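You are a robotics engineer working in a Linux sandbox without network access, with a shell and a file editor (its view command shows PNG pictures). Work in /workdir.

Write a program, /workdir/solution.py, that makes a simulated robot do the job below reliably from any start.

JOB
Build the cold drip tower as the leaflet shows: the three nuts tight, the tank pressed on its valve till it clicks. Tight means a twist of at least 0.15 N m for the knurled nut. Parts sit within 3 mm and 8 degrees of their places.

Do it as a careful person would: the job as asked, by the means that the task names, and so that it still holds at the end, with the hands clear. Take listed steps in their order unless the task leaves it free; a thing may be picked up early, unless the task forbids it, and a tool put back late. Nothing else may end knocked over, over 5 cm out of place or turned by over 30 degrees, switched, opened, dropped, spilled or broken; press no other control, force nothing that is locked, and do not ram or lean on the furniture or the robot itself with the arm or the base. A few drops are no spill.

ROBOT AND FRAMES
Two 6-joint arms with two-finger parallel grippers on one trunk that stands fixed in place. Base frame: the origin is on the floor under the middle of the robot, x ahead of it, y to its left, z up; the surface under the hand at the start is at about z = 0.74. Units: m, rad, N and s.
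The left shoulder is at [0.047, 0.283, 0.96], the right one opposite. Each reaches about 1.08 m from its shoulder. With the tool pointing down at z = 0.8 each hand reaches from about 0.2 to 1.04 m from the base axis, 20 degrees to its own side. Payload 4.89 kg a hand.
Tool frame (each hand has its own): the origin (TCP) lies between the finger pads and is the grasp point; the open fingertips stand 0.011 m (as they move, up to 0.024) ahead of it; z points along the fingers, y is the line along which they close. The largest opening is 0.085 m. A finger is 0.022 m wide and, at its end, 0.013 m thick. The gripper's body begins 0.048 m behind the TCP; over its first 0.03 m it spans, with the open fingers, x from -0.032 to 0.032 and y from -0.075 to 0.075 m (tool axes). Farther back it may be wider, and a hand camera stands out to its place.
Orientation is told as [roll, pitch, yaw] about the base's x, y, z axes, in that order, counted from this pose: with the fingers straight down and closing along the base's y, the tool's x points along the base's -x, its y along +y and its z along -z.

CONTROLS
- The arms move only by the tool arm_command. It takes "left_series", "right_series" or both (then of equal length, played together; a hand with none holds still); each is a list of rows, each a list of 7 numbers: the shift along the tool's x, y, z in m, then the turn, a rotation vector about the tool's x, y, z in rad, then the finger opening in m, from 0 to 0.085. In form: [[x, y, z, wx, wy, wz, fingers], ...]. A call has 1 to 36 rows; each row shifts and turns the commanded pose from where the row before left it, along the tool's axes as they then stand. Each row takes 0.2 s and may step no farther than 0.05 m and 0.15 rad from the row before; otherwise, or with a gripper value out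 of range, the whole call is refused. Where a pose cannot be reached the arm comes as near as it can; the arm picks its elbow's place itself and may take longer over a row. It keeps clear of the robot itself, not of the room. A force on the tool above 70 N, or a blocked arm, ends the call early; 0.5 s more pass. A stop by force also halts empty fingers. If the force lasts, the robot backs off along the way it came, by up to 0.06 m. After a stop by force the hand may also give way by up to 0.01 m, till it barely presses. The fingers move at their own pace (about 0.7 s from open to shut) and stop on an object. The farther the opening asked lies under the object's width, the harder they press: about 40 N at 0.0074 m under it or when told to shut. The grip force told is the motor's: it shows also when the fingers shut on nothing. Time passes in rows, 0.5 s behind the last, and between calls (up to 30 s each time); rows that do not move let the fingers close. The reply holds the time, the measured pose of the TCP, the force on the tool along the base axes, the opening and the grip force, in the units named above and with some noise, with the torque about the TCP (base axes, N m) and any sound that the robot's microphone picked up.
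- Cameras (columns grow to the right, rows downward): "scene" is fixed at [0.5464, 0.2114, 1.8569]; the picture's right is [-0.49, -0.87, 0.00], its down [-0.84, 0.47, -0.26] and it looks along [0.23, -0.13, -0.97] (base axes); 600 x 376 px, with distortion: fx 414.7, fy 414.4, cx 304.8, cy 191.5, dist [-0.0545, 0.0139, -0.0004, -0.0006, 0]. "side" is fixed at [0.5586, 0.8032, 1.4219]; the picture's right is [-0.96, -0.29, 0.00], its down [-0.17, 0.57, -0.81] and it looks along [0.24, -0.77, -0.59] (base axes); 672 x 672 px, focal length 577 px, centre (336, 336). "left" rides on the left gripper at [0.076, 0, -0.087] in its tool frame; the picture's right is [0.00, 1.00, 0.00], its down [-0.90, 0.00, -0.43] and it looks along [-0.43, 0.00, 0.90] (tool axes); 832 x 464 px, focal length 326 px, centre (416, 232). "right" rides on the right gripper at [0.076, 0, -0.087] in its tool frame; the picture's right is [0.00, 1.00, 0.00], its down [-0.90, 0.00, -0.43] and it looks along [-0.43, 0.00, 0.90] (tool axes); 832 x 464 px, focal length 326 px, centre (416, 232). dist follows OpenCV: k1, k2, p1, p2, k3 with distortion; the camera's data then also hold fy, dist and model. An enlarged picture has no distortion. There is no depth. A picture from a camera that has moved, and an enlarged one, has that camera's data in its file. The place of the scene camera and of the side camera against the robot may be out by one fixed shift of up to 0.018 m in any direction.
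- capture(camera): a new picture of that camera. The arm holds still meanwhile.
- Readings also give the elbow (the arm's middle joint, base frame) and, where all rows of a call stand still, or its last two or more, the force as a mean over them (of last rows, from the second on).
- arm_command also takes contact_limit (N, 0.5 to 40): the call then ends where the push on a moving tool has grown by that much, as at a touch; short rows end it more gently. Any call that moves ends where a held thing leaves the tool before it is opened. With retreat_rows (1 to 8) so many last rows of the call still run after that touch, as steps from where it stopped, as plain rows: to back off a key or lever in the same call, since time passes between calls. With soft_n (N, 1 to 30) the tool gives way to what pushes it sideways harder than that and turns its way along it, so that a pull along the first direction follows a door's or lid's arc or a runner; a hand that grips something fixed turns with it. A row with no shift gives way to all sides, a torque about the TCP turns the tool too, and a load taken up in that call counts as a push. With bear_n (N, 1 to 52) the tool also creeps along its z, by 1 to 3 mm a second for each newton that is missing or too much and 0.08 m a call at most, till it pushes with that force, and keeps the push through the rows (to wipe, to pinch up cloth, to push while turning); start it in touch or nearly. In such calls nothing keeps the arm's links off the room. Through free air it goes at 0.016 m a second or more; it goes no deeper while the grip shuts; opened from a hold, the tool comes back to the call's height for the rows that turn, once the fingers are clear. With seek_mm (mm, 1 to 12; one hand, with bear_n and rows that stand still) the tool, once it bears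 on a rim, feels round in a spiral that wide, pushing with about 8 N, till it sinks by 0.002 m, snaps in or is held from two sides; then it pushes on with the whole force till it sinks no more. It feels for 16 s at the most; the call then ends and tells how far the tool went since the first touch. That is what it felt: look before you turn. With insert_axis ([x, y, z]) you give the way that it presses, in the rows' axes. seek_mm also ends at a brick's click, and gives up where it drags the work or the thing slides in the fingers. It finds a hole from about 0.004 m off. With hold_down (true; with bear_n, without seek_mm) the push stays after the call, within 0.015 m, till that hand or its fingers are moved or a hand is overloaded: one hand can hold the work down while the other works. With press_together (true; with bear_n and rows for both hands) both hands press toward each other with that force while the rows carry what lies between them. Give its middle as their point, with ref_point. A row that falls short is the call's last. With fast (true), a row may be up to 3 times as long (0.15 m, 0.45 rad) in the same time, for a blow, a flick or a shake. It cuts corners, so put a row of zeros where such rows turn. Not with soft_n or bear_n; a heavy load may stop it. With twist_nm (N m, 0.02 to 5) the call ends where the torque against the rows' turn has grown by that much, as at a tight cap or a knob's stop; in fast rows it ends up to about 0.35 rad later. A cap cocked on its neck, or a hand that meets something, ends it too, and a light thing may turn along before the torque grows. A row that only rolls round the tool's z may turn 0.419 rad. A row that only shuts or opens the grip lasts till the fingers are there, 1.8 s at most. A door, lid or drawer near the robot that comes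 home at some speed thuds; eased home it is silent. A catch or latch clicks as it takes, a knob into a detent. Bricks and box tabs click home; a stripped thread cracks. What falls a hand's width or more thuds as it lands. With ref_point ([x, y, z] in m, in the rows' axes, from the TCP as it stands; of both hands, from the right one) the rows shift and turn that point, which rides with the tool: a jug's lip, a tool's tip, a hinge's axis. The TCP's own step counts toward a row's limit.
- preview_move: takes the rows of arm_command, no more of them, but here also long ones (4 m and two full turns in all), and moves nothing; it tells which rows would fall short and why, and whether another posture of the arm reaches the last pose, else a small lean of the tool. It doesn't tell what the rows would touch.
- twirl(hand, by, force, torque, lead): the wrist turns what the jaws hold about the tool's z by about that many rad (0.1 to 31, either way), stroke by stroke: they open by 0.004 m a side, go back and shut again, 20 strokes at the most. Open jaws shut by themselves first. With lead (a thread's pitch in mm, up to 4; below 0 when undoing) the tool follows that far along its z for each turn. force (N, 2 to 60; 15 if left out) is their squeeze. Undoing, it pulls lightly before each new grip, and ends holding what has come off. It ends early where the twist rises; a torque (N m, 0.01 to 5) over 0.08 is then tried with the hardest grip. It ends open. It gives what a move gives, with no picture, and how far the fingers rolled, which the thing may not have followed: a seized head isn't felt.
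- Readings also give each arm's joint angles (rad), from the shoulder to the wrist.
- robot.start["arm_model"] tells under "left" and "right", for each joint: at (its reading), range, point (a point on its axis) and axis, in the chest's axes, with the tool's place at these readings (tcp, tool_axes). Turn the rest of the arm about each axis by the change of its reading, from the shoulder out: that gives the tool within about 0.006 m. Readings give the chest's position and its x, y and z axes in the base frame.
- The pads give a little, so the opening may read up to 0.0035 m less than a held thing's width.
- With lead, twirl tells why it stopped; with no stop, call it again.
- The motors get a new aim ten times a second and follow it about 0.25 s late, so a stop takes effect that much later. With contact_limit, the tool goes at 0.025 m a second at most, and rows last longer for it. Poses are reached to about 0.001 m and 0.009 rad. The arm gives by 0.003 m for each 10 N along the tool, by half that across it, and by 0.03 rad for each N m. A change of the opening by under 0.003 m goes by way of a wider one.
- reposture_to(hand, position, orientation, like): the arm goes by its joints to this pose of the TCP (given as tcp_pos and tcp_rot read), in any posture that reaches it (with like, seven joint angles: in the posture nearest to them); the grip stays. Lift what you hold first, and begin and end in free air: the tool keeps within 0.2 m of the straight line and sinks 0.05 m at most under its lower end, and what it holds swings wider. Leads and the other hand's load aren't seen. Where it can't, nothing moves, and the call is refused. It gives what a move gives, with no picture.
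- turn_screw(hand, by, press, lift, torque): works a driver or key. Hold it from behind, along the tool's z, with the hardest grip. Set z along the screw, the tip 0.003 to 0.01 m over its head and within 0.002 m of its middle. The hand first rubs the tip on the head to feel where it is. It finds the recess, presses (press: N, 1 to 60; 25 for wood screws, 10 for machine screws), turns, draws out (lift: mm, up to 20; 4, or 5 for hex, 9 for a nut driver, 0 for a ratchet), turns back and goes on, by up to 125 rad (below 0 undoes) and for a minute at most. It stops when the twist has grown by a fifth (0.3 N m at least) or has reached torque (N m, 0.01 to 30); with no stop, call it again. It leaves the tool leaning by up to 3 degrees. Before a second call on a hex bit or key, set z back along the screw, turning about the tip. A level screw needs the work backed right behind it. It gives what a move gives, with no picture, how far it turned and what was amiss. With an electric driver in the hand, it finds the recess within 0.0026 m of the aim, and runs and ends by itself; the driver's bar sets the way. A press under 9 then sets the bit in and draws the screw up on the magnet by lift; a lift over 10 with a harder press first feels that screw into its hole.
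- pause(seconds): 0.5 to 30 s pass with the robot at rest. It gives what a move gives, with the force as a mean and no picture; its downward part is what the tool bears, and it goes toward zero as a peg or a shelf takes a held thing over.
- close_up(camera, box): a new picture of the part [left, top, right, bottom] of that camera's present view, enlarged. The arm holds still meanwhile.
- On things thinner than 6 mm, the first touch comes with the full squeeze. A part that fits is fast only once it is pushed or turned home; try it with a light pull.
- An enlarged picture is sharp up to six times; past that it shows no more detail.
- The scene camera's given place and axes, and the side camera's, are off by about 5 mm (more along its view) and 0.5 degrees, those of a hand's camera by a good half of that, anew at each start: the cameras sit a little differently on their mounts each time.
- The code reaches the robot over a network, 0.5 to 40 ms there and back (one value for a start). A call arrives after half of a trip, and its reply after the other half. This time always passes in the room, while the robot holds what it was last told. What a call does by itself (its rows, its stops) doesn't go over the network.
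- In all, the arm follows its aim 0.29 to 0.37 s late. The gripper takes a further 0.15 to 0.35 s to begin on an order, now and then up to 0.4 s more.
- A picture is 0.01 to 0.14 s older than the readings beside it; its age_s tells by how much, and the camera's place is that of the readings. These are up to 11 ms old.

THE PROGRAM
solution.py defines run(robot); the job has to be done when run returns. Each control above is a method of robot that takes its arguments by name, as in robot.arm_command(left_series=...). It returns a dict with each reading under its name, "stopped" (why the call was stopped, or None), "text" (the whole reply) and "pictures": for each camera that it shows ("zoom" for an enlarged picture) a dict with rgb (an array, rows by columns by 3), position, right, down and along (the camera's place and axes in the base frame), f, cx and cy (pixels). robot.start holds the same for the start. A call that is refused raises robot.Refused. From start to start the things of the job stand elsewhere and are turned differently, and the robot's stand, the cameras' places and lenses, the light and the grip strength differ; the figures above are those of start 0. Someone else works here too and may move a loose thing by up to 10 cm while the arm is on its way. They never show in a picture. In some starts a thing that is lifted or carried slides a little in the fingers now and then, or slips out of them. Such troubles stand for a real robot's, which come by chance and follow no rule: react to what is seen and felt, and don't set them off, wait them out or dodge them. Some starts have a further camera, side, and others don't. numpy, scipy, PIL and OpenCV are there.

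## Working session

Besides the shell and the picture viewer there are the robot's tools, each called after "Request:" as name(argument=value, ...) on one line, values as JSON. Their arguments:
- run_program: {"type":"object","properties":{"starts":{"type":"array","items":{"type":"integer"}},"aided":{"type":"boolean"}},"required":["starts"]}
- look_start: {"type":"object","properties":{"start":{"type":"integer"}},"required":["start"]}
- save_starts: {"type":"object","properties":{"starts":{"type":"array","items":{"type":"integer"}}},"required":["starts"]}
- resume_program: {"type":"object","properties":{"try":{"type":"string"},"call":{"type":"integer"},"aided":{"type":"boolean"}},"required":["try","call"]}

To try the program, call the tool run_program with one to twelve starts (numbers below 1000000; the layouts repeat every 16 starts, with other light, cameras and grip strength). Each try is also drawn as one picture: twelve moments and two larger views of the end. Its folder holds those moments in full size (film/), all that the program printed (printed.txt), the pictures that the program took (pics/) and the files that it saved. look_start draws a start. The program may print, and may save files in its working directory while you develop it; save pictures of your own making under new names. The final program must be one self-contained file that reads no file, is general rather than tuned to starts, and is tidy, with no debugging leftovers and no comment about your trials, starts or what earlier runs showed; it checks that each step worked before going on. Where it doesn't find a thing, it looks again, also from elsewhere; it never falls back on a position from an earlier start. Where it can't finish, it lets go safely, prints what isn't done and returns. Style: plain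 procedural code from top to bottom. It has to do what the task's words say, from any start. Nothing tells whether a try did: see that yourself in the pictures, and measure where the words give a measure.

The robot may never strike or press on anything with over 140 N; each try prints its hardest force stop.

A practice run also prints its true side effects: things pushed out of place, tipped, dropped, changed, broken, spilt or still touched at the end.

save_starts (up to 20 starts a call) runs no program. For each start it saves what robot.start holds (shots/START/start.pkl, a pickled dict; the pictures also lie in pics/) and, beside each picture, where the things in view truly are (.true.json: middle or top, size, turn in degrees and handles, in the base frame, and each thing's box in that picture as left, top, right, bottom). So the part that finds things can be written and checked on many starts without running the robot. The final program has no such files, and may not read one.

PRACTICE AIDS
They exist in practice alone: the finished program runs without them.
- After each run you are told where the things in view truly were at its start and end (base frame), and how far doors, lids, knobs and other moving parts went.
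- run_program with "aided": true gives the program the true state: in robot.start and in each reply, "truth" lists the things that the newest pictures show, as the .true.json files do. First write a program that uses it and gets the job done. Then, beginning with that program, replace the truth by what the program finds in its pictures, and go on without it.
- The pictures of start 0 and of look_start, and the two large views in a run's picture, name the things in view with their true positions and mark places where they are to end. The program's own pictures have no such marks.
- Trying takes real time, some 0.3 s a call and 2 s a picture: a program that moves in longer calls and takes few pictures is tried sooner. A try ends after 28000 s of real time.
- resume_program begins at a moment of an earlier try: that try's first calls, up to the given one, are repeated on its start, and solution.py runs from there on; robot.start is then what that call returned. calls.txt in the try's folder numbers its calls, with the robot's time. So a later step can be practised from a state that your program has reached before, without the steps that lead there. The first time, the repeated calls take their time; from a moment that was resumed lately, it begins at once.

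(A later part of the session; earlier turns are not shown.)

Request:
run_program(starts=[160,161,162,163,164,165], aided=true)

```text
start 160: the program ran to its end; ended at 1540 s after 700 calls; force stops 0; side effects: none; picture: runs/027_start160/film.png
truly, at the start (base frame, m): tower base middle [0.834, 0.031, 0.757], turned -79.0 degrees; dark leg middle [0.91, -0.179, 0.807], turned -88.0 degrees; pale leg middle [0.848, -0.181, 0.798], turned -88.0 degrees; dark leg middle [0.914, -0.258, 0.807], turned -88.0 degrees; pale leg middle [0.852, -0.261, 0.798], turned -88.0 degrees; dark leg middle [0.917, -0.338, 0.807], turned -88.0 degrees; pale leg middle [0.855, -0.341, 0.798], turned -88.0 degrees; dark deck middle [0.875, 0.33, 0.766], turned -90.0 degrees; pale deck middle [0.725, 0.33, 0.766], turned -90.0 degrees; coffee carafe middle [0.726, -0.363, 0.783], turned -49.0 degrees; filter cup middle [1.045, -0.066, 0.773], turned -162.0 degrees; filter sieve middle [0.695, -0.001, 0.767], turned -128.0 degrees; shower plate middle [0.64, 0.092, 0.751], turned 161.0 degrees; drip valve middle [0.93, -0.461, 0.761], turned -33.0 degrees; tank lid middle [0.675, -0.27, 0.756], turned 45.0 degrees; knurled nut middle [0.827, 0.209, 0.753], turned 39.0 degrees
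truly, at the end (base frame, m): tower base middle [0.787, 0.08, 0.757], turned -90.0 degrees; dark leg middle [0.828, 0.08, 0.822], turned -92.0 degrees; pale leg middle [0.827, 0.08, 0.924], turned -6.0 degrees; dark leg middle [0.752, 0.131, 0.822], turned -93.0 degrees; pale leg middle [0.752, 0.131, 0.924], turned -98.0 degrees; dark leg middle [0.752, 0.028, 0.822], turned -93.0 degrees; pale leg middle [0.752, 0.028, 0.924], turned -99.0 degrees; dark deck middle [0.789, 0.08, 0.865], turned -90.0 degrees; pale deck middle [0.788, 0.08, 0.96], turned -90.0 degrees; coffee carafe middle [0.772, 0.08, 0.798], turned -19.0 degrees; filter cup middle [0.772, 0.08, 0.878], turned -163.0 degrees; filter sieve middle [0.773, 0.08, 0.876], turned -126.0 degrees; shower plate middle [0.772, 0.081, 0.917], turned 161.0 degrees; drip valve middle [0.772, 0.08, 0.966], turned 13.0 degrees; tank lid middle [0.772, 0.08, 1.061], turned 74.0 degrees; knurled nut middle [0.752, 0.131, 0.973], turned 51.0 degrees
The base is in place.
The carafe is in place.
The dark leg is in place.
The dark leg is in place.
The dark leg is in place.
The dark deck is in place.
The cup is in place.
The sieve is in place.
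The plate is in place.
The pale leg is in place.
The pale leg is in place.
The pale leg is in place.
The pale deck is in place.
The nut is in place.
The nut is in place.
The nut is in place.
The valve is in place.
The tank is in place.
The lid is in place.

start 161: the program ran to its end; ended at 1598 s after 691 calls; force stops 0; side effects: none; picture: runs/027_start161/film.png
truly, at the start (base frame, m): tower base middle [0.842, 0.03, 0.757], turned 147.0 degrees; dark leg middle [0.928, -0.135, 0.807], turned -90.0 degrees; pale leg middle [0.866, -0.135, 0.798], turned -90.0 degrees; dark leg middle [0.928, -0.215, 0.807], turned -90.0 degrees; pale leg middle [0.866, -0.215, 0.798], turned -90.0 degrees; dark leg middle [0.928, -0.295, 0.807], turned -90.0 degrees; pale leg middle [0.866, -0.295, 0.798], turned -90.0 degrees; dark deck middle [0.875, 0.38, 0.766], turned -90.0 degrees; pale deck middle [0.725, 0.38, 0.766], turned -90.0 degrees; coffee carafe middle [1.026, -0.245, 0.778], turned -41.0 degrees; filter cup middle [0.669, -0.299, 0.778], turned 75.0 degrees; filter sieve middle [0.61, -0.095, 0.767], turned 139.0 degrees; shower plate middle [0.803, 0.19, 0.751], turned 149.0 degrees; drip valve middle [0.984, 0.01, 0.761], turned -30.0 degrees; tank lid middle [0.779, -0.304, 0.756], turned 7.0 degrees; knurled nut middle [0.971, 0.287, 0.75], turned 44.0 degrees
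truly, at the end (base frame, m): tower base middle [0.752, -0.004, 0.757], turned -90.0 degrees; dark leg middle [0.792, -0.004, 0.822], turned -93.0 degrees; pale leg middle [0.792, -0.003, 0.924], turned -8.0 degrees; dark leg middle [0.716, 0.048, 0.822], turned -94.0 degrees; pale leg middle [0.716, 0.048, 0.924], turned -98.0 degrees; dark leg middle [0.716, -0.056, 0.822], turned -94.0 degrees; pale leg middle [0.716, -0.056, 0.923], turned -98.0 degrees; dark deck middle [0.753, -0.004, 0.865], turned -90.0 degrees; pale deck middle [0.753, -0.004, 0.96], turned -90.0 degrees; coffee carafe middle [0.736, -0.003, 0.798], turned -27.0 degrees; filter cup middle [0.735, -0.004, 0.878], turned 90.0 degrees; filter sieve middle [0.735, -0.004, 0.876], turned 154.0 degrees; shower plate middle [0.735, -0.004, 0.917], turned 134.0 degrees; drip valve middle [0.735, -0.004, 0.966], turned -46.0 degrees; tank lid middle [0.735, -0.005, 1.061], turned 22.0 degrees; knurled nut middle [0.716, -0.056, 0.973], turned -19.0 degrees
The base is in place.
The carafe is in place.
The dark leg is in place.
The dark leg is in place.
The dark leg is in place.
The dark deck is in place.
The cup is in place.
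The sieve is in place.
The plate is in place.
The pale leg is in place.
The pale leg is in place.
The pale leg is in place.
The pale deck is in place.
The nut is in place.
The nut is in place.
The nut is in place.
The valve is in place.
The tank is in place.
The lid is in place.

start 162: the program ran to its end; ended at 1637 s after 771 calls; force stops 0; side effects: none; picture: runs/027_start162/film.png
truly, at the start (base frame, m): tower base middle [0.858, 0.033, 0.757], turned -50.0 degrees; dark leg middle [0.928, -0.185, 0.807], turned -90.0 degrees; pale leg middle [0.866, -0.185, 0.798], turned -90.0 degrees; dark leg middle [0.928, -0.265, 0.807], turned -90.0 degrees; pale leg middle [0.866, -0.265, 0.798], turned -90.0 degrees; dark leg middle [0.928, -0.345, 0.807], turned -90.0 degrees; pale leg middle [0.866, -0.345, 0.798], turned -90.0 degrees; dark deck middle [0.894, 0.325, 0.766], turned -89.0 degrees; pale deck middle [0.745, 0.322, 0.766], turned -89.0 degrees; coffee carafe middle [0.785, -0.353, 0.783], turned -90.0 degrees; filter cup middle [1.099, -0.274, 0.773], turned -12.0 degrees; filter sieve middle [0.814, -0.497, 0.767], turned -57.0 degrees; shower plate middle [0.683, 0.087, 0.751], turned 160.0 degrees; drip valve middle [0.67, -0.094, 0.761], turned 133.0 degrees; tank lid middle [0.724, -0.25, 0.756], turned 37.0 degrees; knurled nut middle [0.68, -0.003, 0.748], turned 11.0 degrees
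truly, at the end (base frame, m): tower base middle [0.788, 0.067, 0.757], turned -90.0 degrees; dark leg middle [0.828, 0.067, 0.822], turned -94.0 degrees; pale leg middle [0.828, 0.067, 0.924], turned -98.0 degrees; dark leg middle [0.753, 0.119, 0.822], turned -94.0 degrees; pale leg middle [0.753, 0.119, 0.924], turned -98.0 degrees; dark leg middle [0.752, 0.015, 0.822], turned -94.0 degrees; pale leg middle [0.752, 0.015, 0.923], turned -99.0 degrees; dark deck middle [0.789, 0.067, 0.865], turned -90.0 degrees; pale deck middle [0.789, 0.067, 0.96], turned -89.0 degrees; coffee carafe middle [0.773, 0.068, 0.798], turned -60.0 degrees; filter cup middle [0.771, 0.068, 0.878], turned 2.0 degrees; shower plate middle [0.771, 0.068, 0.917], turned 175.0 degrees; drip valve middle [0.772, 0.067, 0.966], turned 149.0 degrees; tank lid middle [0.771, 0.066, 1.061], turned 68.0 degrees; knurled nut middle [0.752, 0.015, 0.973], turned -57.0 degrees; knurled nut middle [0.828, 0.067, 0.973], turned 62.0 degrees
The base is in place.
The carafe is in place.
The dark leg is in place.
The dark leg is in place.
The dark leg is in place.
The dark deck is in place.
The cup is in place.
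The sieve is in place.
The plate is in place.
The pale leg is in place.
The pale leg is in place.
The pale leg is in place.
The pale deck is in place.
The nut is in place.
The nut is in place.
The nut is in place.
The valve is in place.
The tank is in place.
The lid is in place.

start 163: the program ran to its end; ended at 861 s after 517 calls; force stops 0; side effects: none; picture: runs/027_start163/film.png
truly, at the start (base frame, m): tower base middle [0.842, 0.006, 0.757], turned 160.0 degrees; dark leg middle [0.928, -0.185, 0.807], turned -90.0 degrees; pale leg middle [0.866, -0.185, 0.798], turned -90.0 degrees; dark leg middle [0.928, -0.265, 0.807], turned -90.0 degrees; pale leg middle [0.866, -0.265, 0.798], turned -90.0 degrees; dark leg middle [0.928, -0.345, 0.807], turned -90.0 degrees; pale leg middle [0.866, -0.345, 0.798], turned -90.0 degrees; dark deck middle [0.875, 0.33, 0.766], turned -90.0 degrees; pale deck middle [0.725, 0.33, 0.766], turned -90.0 degrees; coffee carafe middle [0.774, -0.285, 0.783], turned 19.0 degrees; filter cup middle [1.032, -0.421, 0.773], turned 152.0 degrees; filter sieve middle [0.788, -0.505, 0.767], turned 34.0 degrees; shower plate middle [0.738, 0.207, 0.756], turned 127.0 degrees; drip valve middle [0.682, -0.006, 0.761], turned -151.0 degrees; tank lid middle [0.641, -0.429, 0.751], turned -149.0 degrees; knurled nut middle [0.798, 0.142, 0.748], turned -89.0 degrees
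truly, at the end (base frame, m): tower base middle [0.788, 0.069, 0.757], turned -90.0 degrees; dark leg middle [0.828, 0.07, 0.822], turned -90.0 degrees; pale leg middle [0.828, 0.069, 0.923], turned -90.0 degrees; dark leg middle [0.752, 0.122, 0.822], turned -90.0 degrees; pale leg middle [0.752, 0.122, 0.923], turned 0.0 degrees; dark leg middle [0.752, 0.017, 0.822], turned -91.0 degrees; pale leg middle [0.752, 0.017, 0.923], turned -4.0 degrees; dark deck middle [0.789, 0.07, 0.865], turned -90.0 degrees; pale deck middle [0.789, 0.069, 0.96], turned -90.0 degrees; coffee carafe middle [0.771, 0.07, 0.798], turned 49.0 degrees; filter cup middle [0.772, 0.07, 0.878], turned -163.0 degrees; filter sieve middle [0.772, 0.072, 0.876], turned 75.0 degrees; shower plate middle [0.771, 0.07, 0.916], turned 153.0 degrees; drip valve middle [0.682, -0.006, 0.761], turned -151.0 degrees; tank lid middle [0.641, -0.429, 0.751], turned -149.0 degrees; knurled nut middle [0.724, -0.196, 0.753], turned -150.0 degrees
The base is in place.
The carafe is in place.
The dark leg is in place.
The dark leg is in place.
The dark leg is in place.
The dark deck is in place.
The cup is in place.
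The sieve is in place.
The plate is in place.
The pale leg is in place.
The pale leg is in place.
The pale leg is in place.
The pale deck is in place.
Stopped: the nut does not go into its place. Not in place: tank, lid, valve, nut, nut, nut

start 164: the program ran to its end; ended at 235 s after 99 calls; force stops 0; side effects: none; picture: runs/027_start164/film.png
truly, at the start (base frame, m): tower base middle [0.791, 0.033, 0.757], turned -102.0 degrees; dark leg middle [0.928, -0.135, 0.807], turned -90.0 degrees; pale leg middle [0.866, -0.135, 0.798], turned -90.0 degrees; dark leg middle [0.928, -0.215, 0.807], turned -90.0 degrees; pale leg middle [0.866, -0.215, 0.798], turned -90.0 degrees; dark leg middle [0.928, -0.295, 0.807], turned -90.0 degrees; pale leg middle [0.866, -0.295, 0.798], turned -90.0 degrees; dark deck middle [0.875, 0.38, 0.766], turned -90.0 degrees; pale deck middle [0.725, 0.38, 0.766], turned -90.0 degrees; coffee carafe middle [0.86, -0.406, 0.778], turned -137.0 degrees; filter cup middle [1.064, -0.23, 0.773], turned 157.0 degrees; filter sieve middle [0.676, -0.302, 0.772], turned -152.0 degrees; shower plate middle [0.929, 0.182, 0.751], turned -67.0 degrees; drip valve middle [0.656, -0.026, 0.761], turned 44.0 degrees; tank lid middle [0.758, -0.434, 0.751], turned 83.0 degrees; knurled nut middle [1.001, 0.019, 0.748], turned -5.0 degrees
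truly, at the end (base frame, m): tower base middle [0.812, 0.128, 0.757], turned -90.0 degrees; dark leg middle [0.928, -0.135, 0.807], turned -90.0 degrees; pale leg middle [0.866, -0.135, 0.798], turned -90.0 degrees; dark leg middle [0.928, -0.215, 0.807], turned -90.0 degrees; pale leg middle [0.866, -0.215, 0.798], turned -90.0 degrees; dark leg middle [0.928, -0.295, 0.807], turned -90.0 degrees; pale leg middle [0.866, -0.295, 0.798], turned -90.0 degrees; dark deck middle [0.875, 0.38, 0.766], turned -90.0 degrees; pale deck middle [0.725, 0.38, 0.766], turned -90.0 degrees; coffee carafe middle [0.827, -0.453, 0.778], turned -136.0 degrees; filter cup middle [1.064, -0.23, 0.773], turned 157.0 degrees; filter sieve middle [0.676, -0.302, 0.772], turned -152.0 degrees; shower plate middle [0.929, 0.182, 0.751], turned -67.0 degrees; drip valve middle [0.656, -0.026, 0.761], turned 44.0 degrees; tank lid middle [0.758, -0.434, 0.751], turned 83.0 degrees; knurled nut middle [1.001, 0.019, 0.748], turned -5.0 degrees
The base is in place.
Stopped: the carafe is nowhere to be seen. Not in place: dark deck, pale deck, dark leg, dark leg, dark leg, pale leg, pale leg, pale leg, cup, carafe, tank, lid, valve, nut, nut, nut, plate, sieve

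start 165: the program ran to its end; ended at 1539 s after 676 calls; force stops 0; side effects: none; picture: runs/027_start165/film.png
truly, at the start (base frame, m): tower base middle [0.806, 0.043, 0.757], turned 76.0 degrees; dark leg middle [0.928, -0.185, 0.807], turned -90.0 degrees; pale leg middle [0.866, -0.185, 0.798], turned -90.0 degrees; dark leg middle [0.928, -0.265, 0.807], turned -90.0 degrees; pale leg middle [0.866, -0.265, 0.798], turned -90.0 degrees; dark leg middle [0.928, -0.345, 0.807], turned -90.0 degrees; pale leg middle [0.866, -0.345, 0.798], turned -90.0 degrees; dark deck middle [0.872, 0.324, 0.766], turned -91.0 degrees; pale deck middle [0.722, 0.328, 0.766], turned -91.0 degrees; coffee carafe middle [0.801, -0.272, 0.783], turned 42.0 degrees; filter cup middle [1.046, -0.247, 0.773], turned -84.0 degrees; filter sieve middle [0.895, -0.098, 0.767], turned -61.0 degrees; shower plate middle [0.668, 0.066, 0.751], turned -137.0 degrees; drip valve middle [0.642, -0.019, 0.761], turned 23.0 degrees; tank lid middle [0.703, -0.319, 0.756], turned -16.0 degrees; knurled nut middle [0.989, 0.026, 0.748], turned -112.0 degrees
truly, at the end (base frame, m): tower base middle [0.786, 0.08, 0.757], turned -90.0 degrees; dark leg middle [0.827, 0.08, 0.822], turned -94.0 degrees; pale leg middle [0.826, 0.08, 0.924], turned -98.0 degrees; dark leg middle [0.751, 0.132, 0.822], turned -94.0 degrees; pale leg middle [0.751, 0.132, 0.923], turned -98.0 degrees; dark leg middle [0.751, 0.028, 0.822], turned -94.0 degrees; pale leg middle [0.751, 0.028, 0.924], turned -99.0 degrees; dark deck middle [0.788, 0.08, 0.865], turned -90.0 degrees; pale deck middle [0.788, 0.08, 0.96], turned -89.0 degrees; coffee carafe middle [0.771, 0.081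, 0.798], turned 73.0 degrees; filter cup middle [0.77, 0.081, 0.878], turned -53.0 degrees; filter sieve middle [0.771, 0.081, 0.876], turned -63.0 degrees; shower plate middle [0.77, 0.08, 0.917], turned -138.0 degrees; drip valve middle [0.77, 0.079, 0.966], turned 39.0 degrees; tank lid middle [0.77, 0.079, 1.061], turned 13.0 degrees; knurled nut middle [0.751, 0.132, 0.973], turned -147.0 degrees
The base is in place.
The carafe is in place.
The dark leg is in place.
The dark leg is in place.
The dark leg is in place.
The dark deck is in place.
The cup is in place.
The sieve is in place.
The plate is in place.
The pale leg is in place.
The pale leg is in place.
The pale leg is in place.
The pale deck is in place.
The nut is in place.
The nut is in place.
The nut is in place.
The valve is in place.
The tank is in place.
The lid is in place.
```

```bash
cd /workdir && cat dev/lg.sh && grep -n -A14 "== TIGHTEN" runs/027_start160/log.txt | cut -c1-260 | head -70
```

```text
#!/bin/bash
# lg.sh run [from-pattern] [lines]
f=/workdir/runs/$1/log.txt
sed 's/ True / /; s/\[-0\.0/[0.0/g; s/ -0\.0/ 0.0/g; s/stopped in row [0-9]* ([a-z]* hand): //; s/; the commanded pose[^"]*//; s/the force on the tool changed by as much as was asked/contact/' $f | grep -A${3:-400} -m1 "${2:-SURVEY}" | cut -c1-${4:-200}
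136: 722 == TIGHTEN
137- 799     TW l [827.7 79.8 1000.0] F [-0.5, -0.4, 1.0] T [-0.01, -0.02, 0.01] gap 0.0368 0.0 ['fingers rolled: 18.326', 'strokes: 7']
138- 860     TW l [827.9 80.9 998.1] F [-0.7, -0.5, 0.2] T [0.0, -0.03, 0.0] gap 0.0349 0.1 ['fingers rolled: 15.708', 'strokes: 6']
139- 868   meas44 True n81 p78 p100 moved [1.5 -0.0 -3.2] seat moved [0.2 -0.6 -0.1] off [-0.3 0.5 0.1] y0.0 l0.7 
140- 872     ! travel failed right [520.0 -360.0 1050.0] None
141- 910     TW l [828.1 80.0 994.6] F [0.0, 0.3, 1.2] T [-0.03, -0.05, 0.0] gap 0.0353 0.0 ['fingers rolled: 4.712', 'strokes: 4', 'stopped: the twist at the wrist rose to the torque asked for']
142- 910   before tb80:-90.0 dl80:-94.0 pl80:-5.0 dl132:-91.0 pl131:-91.0 dl28:-90.0 pl28:-90.0 kn209:39.0
143- 911     grip l [828.1 80.0 994.6] F [-0.1, 0.0, -0.3] T [-0.04, -0.03, 0.02] gap 0.0232 6.9 []
144- 914     back 6.0 l [827.9 79.9 994.6] F [-0.3, -0.1, 0.6] T [0.0, -0.04, 0.02] gap 0.0227 4.9 []
145- 914   after  tb80:-90.0 dl80:-94.0 pl80:-5.0 dl132:-91.0 pl131:-91.0 dl28:-90.0 pl28:-90.0 kn209:39.0
146- 920   meas45 True n84 p74 p0 moved [-0.7 -0.2 -0.6] seat moved [-1.6 0.1 0.2] off [0.6 0.1 -0.5] y0.0 l0.4 
147- 920   => tighten None tb80:-90.0 dl80:-94.0 pl80:-5.0 dl132:-91.0 pl131:-91.0 dl28:-90.0 pl28:-90.0 kn209:39.0
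148- 920   STATE 479 nut
149- 920 == MOVE nut [828.4 209.9 744.1] y-0.2 l4.9 to [753.2 131.3 970.3] y90.4 l0.0
150- 929   hover True n85 n81 d [-0.8 -0.8 -0.8] l0.0 TRUE[-0.6 -0.1 1.7] y39 l0
--
157: 966 == TIGHTEN
158-1042     TW l [752.3 130.2 998.0] F [-0.6, -0.5, -0.1] T [0.03, -0.02, -0.02] gap 0.037 0.3 ['fingers rolled: 18.326', 'strokes: 7']
159-1102     TW l [752.0 129.9 995.3] F [0.0, 0.7, 1.4] T [0.0, -0.01, 0.01] gap 0.0348 0.0 ['fingers rolled: 15.708', 'strokes: 6']
160-1109   meas49 True n78 p59 p0 moved [1.6 -0.4 0.2] seat moved [1.0 -0.3 0.1] off [0.3 -0.3 0.5] y0.0 l0.8 TRUE[-1.3 -0.0 0.4] y-50 l0
161-1151     TW l [753.1 130.4 995.1] F [0.4, -0.3, -0.2] T [0.0, -0.03, 0.0] gap 0.0369 0.0 ['fingers rolled: 4.608', 'strokes: 4', 'stopped: the twist at the wrist rose to the torque asked for']
162-1151   before tb80:-90.0 dl80:-92.0 pl80:-6.0 dl131:-94.0 pl131:-98.0 dl28:-90.0 pl28:-91.0 kn131:51.0
163-1152     grip l [753.1 130.4 995.1] F [0.4, 0.8, -0.4] T [-0.01, 0.02, 0.02] gap 0.0224 5.7 []
164-1155     ! left ['stopped in row 7 (left hand): the torque grew by the amount asked; the commanded pose is now the measured one']
165-1155     back 4.5 l [752.9 130.3 995.3] F [-0.8, 0.1, -0.5] T [-0.01, 0.01, -0.01] gap 0.0224 5.3 ['stopped in row 7 (left hand): the torque grew by the amount asked; the commanded pose is now the measured one']
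166-1155   after  tb80:-90.0 dl80:-91.0 pl81:-4.0 dl131:-92.0 pl131:-97.0 dl27:-90.0 pl27:-89.0 kn131:52.0
167-1161   meas50 True n80 p74 p95 moved [-0.6 1.2 -1.8] seat moved [-0.4 0.7 -1.0] off [0.1 0.2 -0.2] y0.0 l0.5 TRUE[-0.7 -0.2 1.1] y52 l0
168-1161   => tighten None tb80:-90.0 dl80:-92.0 pl80:-5.0 dl131:-93.0 pl131:-98.0 dl28:-90.0 pl28:-90.0 kn131:52.0
169-1161   STATE 542 nut
170-1161 == MOVE nut [618.4 194.3 739.5] y-0.0 l1.5 to [752.9 26.4 969.8] y91.1 l0.0
171-1167   hover True n85 n87 d [-0.1 -0.5 -1.1] l0.0 
--
178:1203 == TIGHTEN
179-1275     TW l [751.5 27.4 999.5] F [-0.1, -0.3, -0.1] T [0.02, 0.02, -0.02] gap 0.035 0.0 ['fingers rolled: 18.5', 'strokes: 7']
180-1334     TW l [751.3 27.1 997.6] F [-0.4, 0.0, -0.2] T [-0.01, -0.01, 0.01] gap 0.0344 0.1 ['fingers rolled: 15.708', 'strokes: 6']
181-1342   meas54 True n85 p73 p100 moved [1.8 0.0 -3.0] seat moved [0.8 0.0 -0.4] off [-0.2 0.2 0.2] y0.0 l0.6 
182-1384     TW l [753.4 27.6 994.8] F [0.8, -0.4, 0.7] T [0.02, 0.01, 0.01] gap 0.0367 0.0 ['fingers rolled: 3.875', 'strokes: 4', 'stopped: the twist at the wrist rose to the torque asked for']
183-1384   before tb80:-90.0 dl80:-92.0 pl80:-6.0 dl132:-93.0 pl131:-98.0 dl28:-94.0 pl28:-99.0 kn131:51.0
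184-1385     grip l [753.3 27.5 994.8] F [-0.2, -0.3, -0.3] T [0.02, 0.02, 0.05] gap 0.0224 5.4 []
185-1387     ! left ['stopped in row 5 (left hand): the torque grew by the amount asked; the commanded pose is now the measured one']
186-1387     back 2.5 l [753.4 27.5 994.8] F [-0.7, 0.1, -0.9] T [0.0, 0.05, -0.02] gap 0.0224 5.1 ['stopped in row 5 (left hand): the torque grew by the amount asked; the commanded pose is now the measured one']
187-1387   after  tb80:-90.0 dl80:-91.0 pl80:-5.0 dl131:-93.0 pl131:-98.0 dl28:-93.0 pl28:-98.0 kn131:52.0
188-1394   meas55 True n80 p72 p87 moved [0.1 0.2 0.3] seat moved [0.0 0.2 -0.4] off [-0.2 0.2 0.1] y0.0 l0.1 
189-1394   => tighten None tb80:-90.0 dl80:-91.0 pl80:-5.0 dl131:-93.0 pl131:-98.0 dl28:-93.0 pl28:-98.0 kn131:52.0
190-1394   STATE 601 valve
191-1394 == MOVE valve [929.0 -460.5 740.2] y-0.3 l2.5 to [771.4 80.4 944.6] y-89.2 l0.0
192-1401   hover True v97 v97 d [-0.0 0.1 -0.5] l0.1 TRUE[1.0 -0.6 0.3] y-33 l0
```

View /workdir/runs/027_start160/film.png

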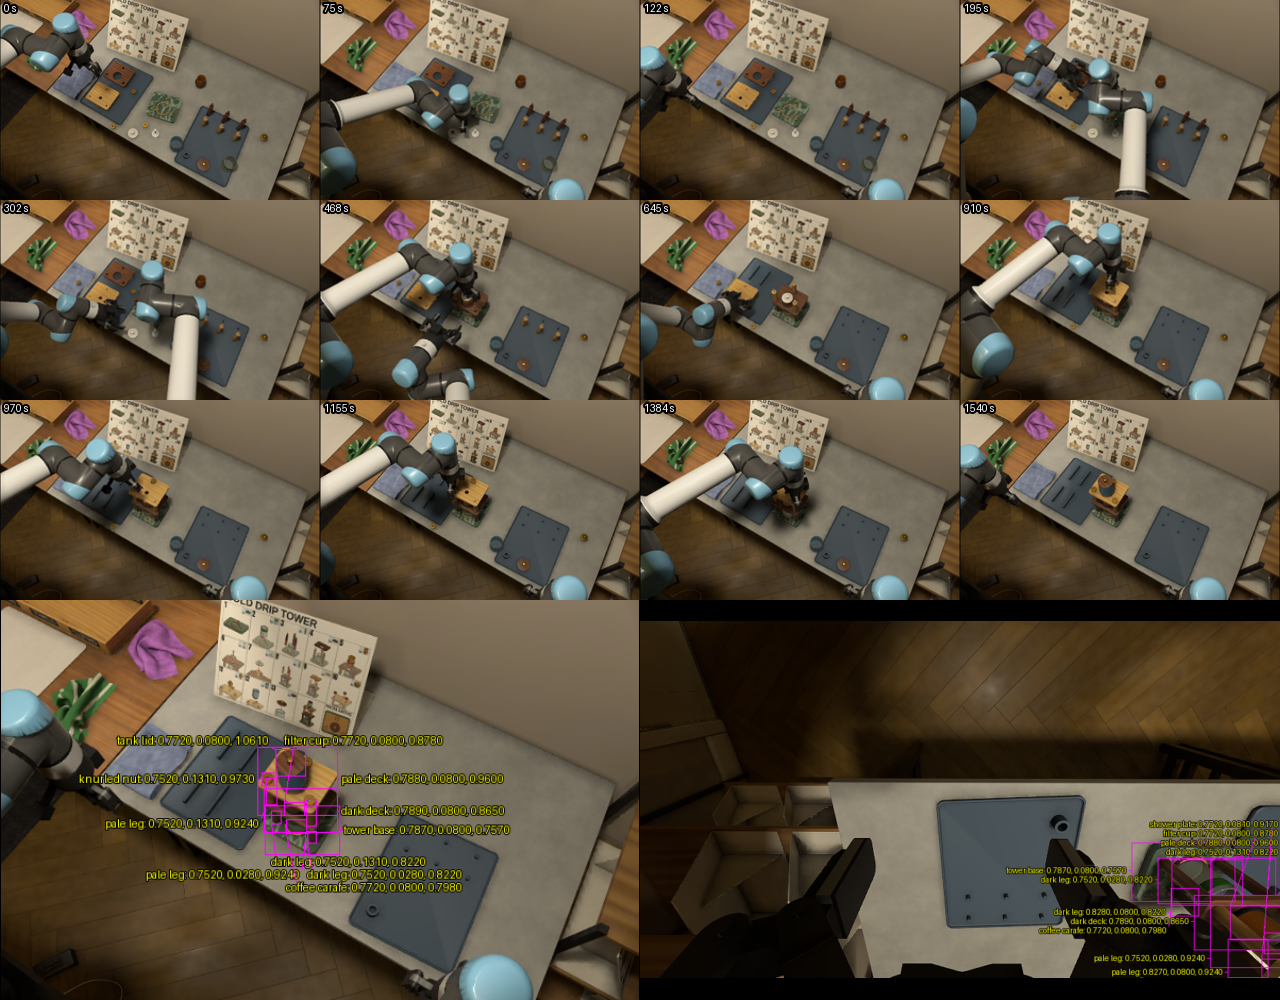

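```bash
cd /workdir && dev/lg.sh 027_start164 "MOVE carafe" 60 220; echo ------; dev/lg.sh 027_start163 "MOVE nut" 80 220
```

```text
  86 == MOVE carafe [860.1 -406.6 740.9] y-0.1 l0.9 to [795.6 128.0 759.9] y-90.1 l0.0
 235 END cpu 82
------
  27 == MOVE nut [798.8 142.9 739.6] y-0.3 l4.5 to [724.0 -196.0 745.0] y-0.3 l0.0
  62   hover n87 n90 d [0.2 -1.1 -2.0] l0.1 TRUE[-1.0 0.2 2.4] y-89 l0
  70   pick False left tilt 15 w24  gap 0.0424 0.0
  77   hover n90 n90 d [-0.3 1.4 -0.2] l0.0 TRUE[-0.7 -1.2 2.5] y-89 l0
  89   pick right tilt 15 w24  gap 0.0233 31.4
  94   meas1 H97 moved [-2.1 0.3 2.6] seat moved [0.0 0.0 0.0] off [-3.9 -1.4 14.9] y0.0 l2.2 TRUE[0.9 -0.6 0.1] y-149 l0
 104   lower [-0.8 0.0 -0.3] from [0.2 0.1 2.8] F [0.0, 0.3, 0.8] stop
 107   meas2 n86 moved [-0.2 0.1 -1.4] seat moved [0.0 0.0 0.0] off [-0.2 0.1 -1.4] y0.0 l1.7 TRUE[0.2 -0.1 1.4] y-150 l0
 107   => nut [723.8 -195.9 743.6] y-60.2 l1.7 seat [-0.2 0.1 -1.4]
 107   STATE 49 base
 107 == MOVE base [847.1 20.8 740.9] y159.9 l0.4 to [772.0 68.0 740.0] y-90.0 l0.0
 113   hover b89 b88 d [-0.1 0.0 -1.0] l0.1 TRUE[0.2 -0.2 0.2] y160 l0
 125   pick left tilt 0 w70  gap 0.0698 35.0
 131   meas3 H91 moved [-0.5 -1.6 0.8] seat moved [0.0 0.0 0.0] off [-0.9 -5.3 16.6] y-0.1 l3.2 TRUE[0.4 1.3 -7.6] y-90 l3
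 139   lower [-0.1 0.5 0.8] from [0.3 0.3 3.2] F [0.6, -0.5, -9.6] stop
 143   meas4 b88 moved [0.1 0.5 0.4] seat moved [0.0 0.0 0.0] off [0.1 0.5 0.4] y-0.1 l0.2 TRUE[0.4 0.5 -0.4] y-90 l0
 143   => base [772.1 68.5 740.4] y-90.1 l0.2 seat [0.1 0.5 0.4]
 143   STATE 71 carafe
 143 == MOVE carafe [775.1 -284.5 745.5] y-0.0 l0.9 to [772.1 68.5 760.4] y-90.1 l0.0
 149   hover c88 c87 d [-0.9 0.0 -1.1] l0.3 TRUE[-0.2 -0.5 0.6] y19 l0
 164   pick right tilt 0 w58  gap 0.0569 33.9
 172   meas5 H82 b85 moved [0.3 -0.3 0.2] seat moved [0.1 1.0 -1.3] off [3.2 -2.3 20.4] y0.0 l0.5 TRUE[-0.3 -0.2 0.6] y49 l0
 176   meas6 H76 b83 moved [0.4 -0.2 -0.1] seat moved [0.1 -0.1 0.0] off [0.7 0.0 8.1] y0.0 l0.1 TRUE[0.0 -0.4 -0.2] y49 l0
 184   lower [-0.2 0.2 0.4] from [0.1 0.5 8.9] F [-0.6, -0.9, 0.8] stop
 187   meas7 c79 b86 moved [-0.3 0.4 0.3] seat moved [0.0 0.0 0.0] off [-0.4 0.4 0.3] y0.0 l0.4 TRUE[-0.9 0.2 0.7] y49 l0
 187   => carafe [771.9 69.8 759.3] y29.7 l0.4 seat [-0.4 0.4 0.3]
 187   STATE 101 dark leg
 187 == MOVE dark leg [928.7 -184.5 745.6] y90.0 l0.0 to [828.4 69.5 759.2] y-89.9 l0.0
 194   hover d98 d99 d [-0.6 -0.2 -1.3] l0.1 TRUE[0.0 -0.4 0.7] y-90 l0
 204   pick right tilt 15 w10  gap 0.0099 35.0
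 212   meas8 H96 b93 moved [-0.3 -0.1 0.8] seat moved [-0.3 0.3 -0.1] off [-0.8 0.5 27.9] y0.8 l0.2 TRUE[-0.3 -0.3 0.1] y-90 l0
 219   meas9 H98 b92 moved [0.2 0.5 -0.3] seat moved [0.0 -0.2 -0.2] off [0.5 0.4 16.8] y-0.3 l0.1 TRUE[-0.6 -0.1 0.3] y-91 l0
 227   lower [-0.2 0.6 0.9] from [0.2 0.1 15.8] F [-0.3, -0.3, 0.9] stop
 230   meas10 d94 b94 moved [0.0 0.4 0.6] seat moved [0.0 0.1 0.1] off [0.1 0.3 0.5] y-0.3 l0.2 TRUE[-0.1 -0.1 0.5] y-90 l0
 230   => dark leg [828.1 70.1 759.5] y89.7 l0.2 seat [0.1 0.3 0.5]
 230   STATE 130 dark leg
 230 == MOVE dark leg [928.9 -264.7 745.7] y90.0 l0.0 to [752.0 122.0 759.0] y-90.0 l0.0
 238   hover d96 d96 d [-0.7 0.1 -1.3] l0.0 TRUE[-0.2 -0.4 0.6] y-90 l0
 248   pick right tilt 15 w10  gap 0.01 34.6
 259   meas11 H96 b93 moved [0.4 -0.2 0.2] seat moved [0.4 -0.4 0.1] off [-1.1 1.3 26.8] y0.3 l0.2 TRUE[-0.2 0.0 0.1] y-90 l0
 268   meas12 H94 b87 moved [0.0 0.1 0.1] seat moved [0.0 0.1 -0.1] off [-0.1 0.5 16.4] y0.0 l0.2 TRUE[-0.3 -0.2 0.5] y-90 l0
 278   lower [0.5 0.2 0.8] from [0.2 0.5 16.6] F [0.4, 0.6, 0.4] stop
 281   meas13 d97 b89 moved [0.1 0.2 0.2] seat moved [0.2 0.0 -0.1] off [-0.1 0.2 0.3] y0.0 l0.1 TRUE[-0.4 0.1 0.8] y-90 l0
 281   => dark leg [752.4 121.9 759.2] y89.9 l0.1 seat [-0.1 0.2 0.3]
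 281   STATE 163 dark leg
 281 == MOVE dark leg [928.7 -344.7 745.9] y90.0 l0.0 to [752.3 17.3 758.9] y-90.1 l0.0
 289   hover d98 d98 d [-0.8 0.1 -0.8] l0.2 TRUE[0.1 -0.4 -0.1] y-90 l0
 302   pick right tilt 0 w10  gap 0.01 34.8
 312   meas14 H95 b90 moved [-0.5 -0.1 -0.6] seat moved [0.0 0.4 0.3] off [-1.3 0.1 27.8] y-0.3 l0.7 TRUE[1.1 0.2 0.0] y-90 l1
 321   meas15 H92 b92 moved [0.6 0.0 0.4] seat moved [0.0 0.1 0.2] off [0.9 0.1 16.0] y-0.1 l0.1 TRUE[-0.2 -0.8 0.6] y-90 l0
 329   lower [0.2 -0.6 0.3] from [-0.2 0.0 16.9] F [-3.6, -0.5, 11.3] free
 333   meas16 d96 b89 moved [0.3 -0.3 0.0] seat moved [0.1 0.0 -0.2] off [0.2 -0.3 0.2] y-0.1 l0.1 TRUE[-0.6 -0.4 0.5] y-90 l0
 333   => dark leg [752.6 17.4 759.5] y89.9 l0.1 seat [0.2 -0.3 0.2]
 333   STATE 196 dark deck
 333 == MOVE dark deck [858.1 330.6 761.8] y-90.0 l0.2 to [772.1 70.0 859.4] y-89.8 l0.0
 341   hover d96 d95 d [-0.8 -0.7 -0.2] l0.1 TRUE[0.7 0.1 -0.6] y-90 l0
 352   pick left tilt 0 w48  gap 0.0463 28.4
 361   meas17 H93 b98 d90 d94 d91 moved [-0.9 -0.9 -0.3] seat moved [0.1 -0.6 0.8] off [0.9 -1.5 35.7] y-1.4 l0.3 TRUE[-0.1 0.4 -0.9] y-91 l0
 370   meas18 H91 b96 d97 d97 d98 moved [-0.2 0.1 0.1] seat moved [-0.1 0.1 0.0] off [-0.1 -0.6 26.8] y-0.2 l0.2 TRUE[-0.1 0.1 -1.0] y-90 l0
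 381   lower [-0.2 0.1 0.3] from [-0.3 0.3 26.8] F [0.1, 1.0, 1.2] stop
 384   meas19 d90 b83 d88 d89 d92 moved [-0.2 0.1 0.1] seat moved [-0.2 -0.2 0.2] off [0.1 0.4 -0.1] y0.2 l0.1 TRUE[-0.1 0.4 -0.3] y-90 l0
 384   => dark deck [772.0 69.6 860.3] y-89.7 l0.1 seat [0.1 0.4 -0.1]
 384   STATE 228 cup
 384 == MOVE cup [1032.8 -420.2 741.2] y-0.0 l0.9 to [772.0 69.7 846.0] y-89.7 l0.0
 392   hover c85 c85 d [-0.3 0.0 -2.7] l0.4 TRUE[-0.5 -0.7 1.6] y152 l0
 404   pick right tilt 30 w46  gap 0.0449 31.4
 413   meas20 H82 d86 moved [0.2 -0.6 1.5] seat moved [0.3 0.0 -0.4] off [-0.9 -2.1 40.3] y0.0 l0.7 TRUE[-0.4 0.4 -0.8] y-163 l1
 417   meas21 H83 d78 moved [-0.2 0.0 0.4] seat moved [-0.2 0.0 0.0] off [0.3 0.3 27.3] y0.0 l0.3 TRUE[-0.3 0.0 0.1] y-163 l0
 431   lower [-0.2 0.8 -0.4] from [-0.3 0.6 26.7] F [-0.1, 0.9, 0.1] stop
 435   meas22 c73 d78 moved [-0.4 1.3 -0.8] seat moved [-0.3 0.2 0.1] off [-0.1 1.1 -0.9] y0.0 l0.4 TRUE[0.3 0.0 0.2] y-163 l0
 435   => cup [771.7 71.0 844.8] y44.7 l0.4 seat [-0.1 1.1 -0.9]
 435   STATE 260 sieve
 435 == MOVE sieve [788.3 -504.5 740.6] y0.0 l1.0 to [771.6 71.0 849.1] y44.7 l0.0
 442   hover s89 s88 d [-0.2 0.0 -1.9] l0.3 TRUE[-0.1 -0.5 1.3] y34 l0
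 454   pick right tilt 15 w12  gap 0.0115 34.9
 465   meas23 H90 d72 c90 moved [-0.1 -0.8 1.9] seat moved [0.9 0.2 -0.6] off [-2.2 -0.5 77.9] y0.0 l0.1 TRUE[-0.4 0.3 -0.3] y78 l0
 473   meas24 H86 d71 c88 moved [0.1 -0.2 0.0] seat moved [0.1 -0.1 -0.1] off [-0.2 0.5 64.2] y0.0 l0.1 TRUE[-0.4 0.4 -0.6] y78 l0
 487   lower [-0.6 0.8 18.5] from [0.1 0.3 64.5] F [0.1, -0.4, 0.1] free
 490   meas25 s91 d63 c88 moved [-0.3 0.9 0.0] seat moved [0.1 0.1 -0.1] off [-0.4 0.8 0.1] y0.0 l0.4 TRUE[-0.3 0.0 0.6] y75 l0
 490   => sieve [772.3 72.0 848.4] y44.1 l0.4 seat [-0.4 0.8 0.1]
 490   STATE 293 plate
```

```bash
cd /workdir && cat dev/p4_look.py dev/p4b_find.py
```

```text
# ---------------------------------------------------------------- taking pictures

WIDTH, HEIGHT, FOCAL = 832, 464, 326.4


def hand_shape(gap):
    """The gripper as prisms in the tool frame, to tell what it hides."""
    y, z = gap / 2 / MM, fingertip(gap) / MM
    shape = [slab(19, 40, 1, -90, -47), disc(39, -290, -90)]
    for side in (1, -1):
        shape += [slab(12, 7.5, 1, z - 38, z + 1, (0, side * (y + 6.3))), slab(19, 17, 1, z - 62, z - 38, (0, side * (y + 14))),
                  slab(19, y / 2 + 3, 1, -70, z - 52, (0, side * (y / 2 + 10))), slab(15, 9, 1, -90, -31, (0, side * 68))]
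    return shape


def picture_of(job, hand, reply):
    """The picture in a reply, with the pose of its camera and of both grippers."""
    data = reply['pictures'].get('zoom') or reply['pictures'][hand]
    frame = Rotation.from_matrix(np.column_stack([data['right'], data['down'], data['along']])).as_matrix()
    return {'camera': on_mount((np.array(data['position']), frame), job.mount[hand]), 'f': data['f'], 'cx': data['cx'], 'cy': data['cy'],
            'hand': hand, 'tool': tool_pose(job, hand), 'image': cv2.GaussianBlur(data['rgb'].astype(np.float32), (0, 0), 0.7),
            'hands': [(hand_shape(job.reply[name + '_finger_gap']), tool_pose(job, name)) for name in SIDE]}


def capture(job, hand):
    return picture_of(job, hand, job.robot.capture(camera=hand))


def look(job, hand, points, border=0.008):
    """An enlarged picture from a hand's camera that takes in these points and a border round them."""
    local = placed(inverse(chain(tool_pose(job, hand), CAMERA)), points)
    size = np.array([WIDTH, HEIGHT])
    pixels = np.clip(local[:, :2] / np.maximum(local[:, 2:], 0.02) * FOCAL + size / 2, 0, size)
    box = size * np.clip(((np.ptp(pixels, axis=0) + 2 * border * FOCAL / max(local[:, 2].mean(), 0.05)) / size).max(), 1 / 6, 1)
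    corner = np.clip((pixels.min(0) + pixels.max(0) - box) / 2, 0, size - box)
    return picture_of(job, hand, job.robot.close_up(camera=hand, box=[int(v) for v in (*corner, *(corner + box))]))


def points_of(thing, pose=None):
    return placed(pose or thing.pose, shape_balls(thing.shape)[:, :3])


def viewpoints(point, elevations, distances):
    """Tool poses whose camera sees the point from all round."""
    poses = []
    for heading in np.radians(np.arange(-150, 151, 12)):
        for elevation in np.radians(elevations):
            sight = np.array([np.cos(heading) * np.cos(elevation), np.sin(heading) * np.cos(elevation), -np.sin(elevation)])
            for aside in (0.3, 0.6):
                frame = tool_frame(heading, np.pi / 2 - elevation - aside)
                poses += [(point - sight * distance - frame @ CAMERA[0], frame) for distance in distances]
    return poses


def watch(job, hand, point, elevations, distances, wish, skip=(), other=None):
    """Brings a hand's camera to where it sees the point freely. wish rates the directions from which it may look."""
    other = other or arm_now(job, OTHER[hand])
    poses = [job.aim[hand]] + viewpoints(point, elevations, distances)
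    postures = postures_of(hand, poses)
    room, spare = clearance(job, hand, postures, hand_balls(OPEN), other=other)
    cameras = [chain(pose, CAMERA) for pose in poses]
    back = np.array([camera[0] for camera in cameras]) - point
    ray = point + unit(back)[:, None] * np.linspace(0.025, 0.25, 16)[:, None]
    free = np.minimum(room_distance(job, ray, skip).min(1),
                      (cdist(ray.reshape(-1, 3), other[0]) - other[1]).min(1).reshape(len(ray), -1).min(1))
    cost = 2 * np.clip(1 - free / 0.012, 0, 2) - wish(unit(back)) + np.linalg.norm(back, axis=1) + 0.3 * np.clip(1 - room / 0.05, 0, 1)
    cost += 0.5 * travel_length(postures - postures[0]) + 0.25 * (np.arange(len(poses)) > 0)
    cost[(room < 0.022) | (spare < 0.005)] = np.inf
    local = placed(inverse(cameras[0]), point)
    elevation = np.degrees(np.arcsin(unit(back[0])[2]))
    if (np.abs(local[:2]) > np.array([0.4, 0.38]) * local[2]).any() or not min(elevations) - 6 < elevation < max(elevations) + 8 \
            or not 0.8 * min(distances) < local[2] < 1.15 * max(distances):
        cost[0] = np.inf
    job.gap[hand] = OPEN
    for k in np.argsort(cost)[:3]:
        if np.isfinite(cost[k]) and (k == 0 or travel(job, hand, poses[k])):
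            return True
    return False


# ---------------------------------------------------------------- finding the parts

# the prisms of a part that show its colour, and that colour against the table's: log red/green, log blue/green, log brightness
COLOURS = {
    'base': ([0], (-0.17, -0.11, -0.25)),
    'dark deck': ([0], (0.35, -0.27, -0.7)),
    'pale deck': ([0], (0.22, -0.42, -0.2)),
    'dark leg': ([0], (0.4, -0.35, -1.3)),
    'pale leg': ([0], (0.26, -0.5, -0.55)),
    'cup': ([0], (0.53, -1.1, -1.05)),
    'carafe': ([1], (-0.6, -0.8, -0.7)),
    'tank': ([1], (-0.33, 0.22, -0.75)),
    'lid': ([1], (0.36, -0.29, -0.85)),
    'valve': ([2, 3], (0.23, -0.95, -0.5)),
    'nut': ([1], (0.24, -0.9, -0.45)),
    'plate': ([1], (0, 0, 0.2)),
    'sieve': ([0, 2], (0, 0, -0.1)),
}
# the leans in which a part that has fallen over comes to rest
LYING = {'carafe': (90,), 'tank': (90,), 'cup': (97, 80), 'sieve': (104,), 'dark leg': (90,), 'pale leg': (90,),
         'nut': (90, 180), 'valve': (90, 64)}
TRAY_COLOUR = (-0.14, 0.17, -0.55)
SURE, SEEN = 0.68, 0.55  # the quality that a fit needs in a search, and where the part is expected
CELL = 0.004
GRID = np.stack(np.meshgrid(np.arange(0.604, 1.2, CELL), np.arange(-0.58, 0.58, CELL), TABLE, indexing='ij'), -1)[:, :, 0]


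def log_colours(rgb):
    red, green, blue = np.moveaxis(np.log(rgb + 6), -1, 0)
    return np.stack([red - green, blue - green, green], -1)


def table_colour(pictures):
    """The colour that a camera gives the table, which is the brightest large thing in its wide pictures."""
    points = GRID[:100:4, ::4].reshape(-1, 3)
    colours = np.vstack([log_colours(sample(p['image'], project(p, points[in_view(p, points, [])])[None])[0]) for p in pictures])
    return np.median(colours[colours[:, 2] > np.percentile(colours[:, 2], 60)], 0)


def likeness(job, picture, colour):
    """How well each pixel matches a colour, from 0 to 1."""
    if 'colours' not in picture:
        picture['colours'] = log_colours(picture['image']) - job.white[picture['hand']]
    spread = 0.045 + 0.16 * np.hypot(colour[0], colour[1])
    off = (picture['colours'] - np.float32(colour)) / np.float32([spread, spread, 0.8])
    return np.exp(-0.5 * (off ** 2).sum(2))


def roughness(picture):
    light = np.log(picture['image'][..., 1] + 10)
    return np.clip(cv2.GaussianBlur(np.abs(light - cv2.GaussianBlur(light, (0, 0), 2)), (0, 0), 1.5) / 0.03, 0, 1)


def masked(picture, values, blockers):
    """Two layers: the values of a picture's pixels where none of the blockers shows, and 1 there; elsewhere both are 0."""
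    mask = np.ones(picture['image'].shape[:2], np.uint8)
    for shape, pose in blockers + picture['hands']:
        for prism in shape:
            rim = perimeter(prism)[::4]
            points = placed(pose, np.column_stack([np.tile(rim, (2, 1)), np.repeat(prism[6:], len(rim))]))
            points = points[placed(inverse(picture['camera']), points)[:, 2] > 0.02]
            if prism[0] != HOLE and len(points) > 2:
                cv2.fillConvexPoly(mask, cv2.convexHull(project(picture, points).astype(np.int32)), 0)
    mask = cv2.erode(mask, np.ones((5, 5), np.uint8))
    return np.dstack([values * mask, mask]).astype(np.float32)


def mean_over_views(pictures, maps, points):
    """For each group of points: the mean of the masked maps at their pixels. It counts less where little is seen."""
    total = 0
    for picture, layers in zip(pictures, maps):
        pixels = project(picture, points.reshape(-1, *points.shape[-2:]))
        total = total + np.vstack([cv2.remap(layers, part[..., 0], part[..., 1], cv2.INTER_LINEAR).mean(1)
                                   for part in np.array_split(pixels, 1 + len(pixels) // 30000)])
    return (total[:, 0] / (total[:, 1] + 0.25)).reshape(points.shape[:-2])


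def blockers_of(job, but=()):
    return [(thing.shape, thing.pose) for thing in job.things if thing.pose is not None and all(thing is not other for other in but)]


def resting_poses(thing, lean):
    """The poses in which a part can rest with this lean on the table or on a tray, relative to its spot on the table."""
    yaws = np.radians(np.arange(0, 360, 12)) if thing.name in ANGULAR[:3] or 0 < lean < 180 else [0]
    return [shifted(resting(thing, np.radians(lean), yaw), z * UP) for z in ((0.003, 0.021) if 'deck' in thing.name else (0.002,)) for yaw in yaws]


def colour_points(thing):
    """Points of a part that show its colour."""
    prisms, points = COLOURS[thing.name][0], []
    for prism in (thing.shape[k] for k in prisms):
        rim = outline(prism)[0]
        rim = rim[np.linspace(0, len(rim), 24 // len(prisms), endpoint=False).astype(int)] - prism[1:3]
        inset = 1 if thing.name in ('carafe', 'plate') else max(0.7, 1 - 0.006 / prism[3])
        points.append(np.column_stack([rim * inset + prism[1:3], np.resize(np.linspace(*prism[6:], 11)[1::2], len(rim))]))
    return np.vstack(points)


def candidates(job, pictures, thing, rests, allowed):
    """The poses in which the part's colour points fall best on its colour, with their scores, the best first."""
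    points = colour_points(thing)
    maps = [likeness(job, picture, COLOURS[thing.name][1]) for picture in pictures]
    if thing.name in ('plate', 'sieve'):
        maps = [values ** 0.125 * roughness(picture) for values, picture in zip(maps, pictures)]
    maps = [masked(picture, values, blockers_of(job, [thing])) for picture, values in zip(pictures, maps)]
    middle, reach = points.mean(0), np.ptp(points[:, :2], axis=0).max() / 2
    rough = mean_over_views(pictures, maps, GRID[:, :, None] + placed(rests[0], middle)[2] * UP)
    rough = ndimage.uniform_filter(rough, 1 + 2 * int(reach / CELL + 0.5)) * allowed
    spots = GRID.reshape(-1, 3)[np.argsort(-rough, axis=None)[:300 if len(rests) > 1 else 2000]]
    rests = [shifted(rest, -(rest[1] @ middle) * [1, 1, 0]) for rest in rests]
    scores = mean_over_views(pictures, maps, spots[:, None] + np.array([placed(rest, points) for rest in rests])[:, None])
    found = []
    for k, spot in zip(*np.unravel_index(np.argsort(-scores, axis=None)[:3000], scores.shape)):
        if len(found) < 8 and scores[k, spot] > 0.05 and all(
                np.linalg.norm(spots[spot] - spots[other]) > max(reach, 0.015) or np.trace(rests[k][1].T @ rests[j][1]) < 2.4
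                for j, other in found):
            found.append((k, spot))
    return [(scores[k, spot], shifted(rests[k], spots[spot])) for k, spot in found]


def refit(job, pictures, thing, pose, shift, lean, spin):
    """Fits a part that is about at this pose. A round part keeps its turn."""
    spread = [shift, shift, shift, lean, lean, spin * (thing.name in ANGULAR)]
    return fit(pictures, thing.shape, pose, spread, blockers_of(job, [thing]), pose[1], pose[0] + pose[1] @ middle_of(thing))


def find(job, pictures, thing, allowed, leans=(0,), close=()):
    """The best fit of a part that rests with one of these leans in the allowed cells. It is fitted in the close pictures, if any."""
    allowed = allowed & (parts_distance(job, GRID + 0.015 * UP, [thing]) > 0.004)
    best, worth = SimpleNamespace(quality=0), 0
    for lean in leans:
        for score, pose in candidates(job, pictures, thing, resting_poses(thing, lean), allowed):
            if score > worth:
                found = refit(job, close or pictures, thing, pose, *((4 * MM, 0.15, 0.07) if 0 < lean < 180 else (3 * MM, 0.02, 0.07)))
                if found.quality ** 2 * score > worth:
                    best, worth = found, found.quality ** 2 * score
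    if worth:
        spins = (0, -0.52, 0.52) if thing.name == 'dark leg' else (0,)
        again = max((refit(job, close or pictures, thing, chain(best.pose, upright(0, 0, 0, spin)), 2 * MM, 0.03, 0.02 + 0.3 * max(spins))
                     for spin in spins), key=lambda one: one.quality)
        best = again if again.quality > best.quality - 0.02 else best
    return best
```

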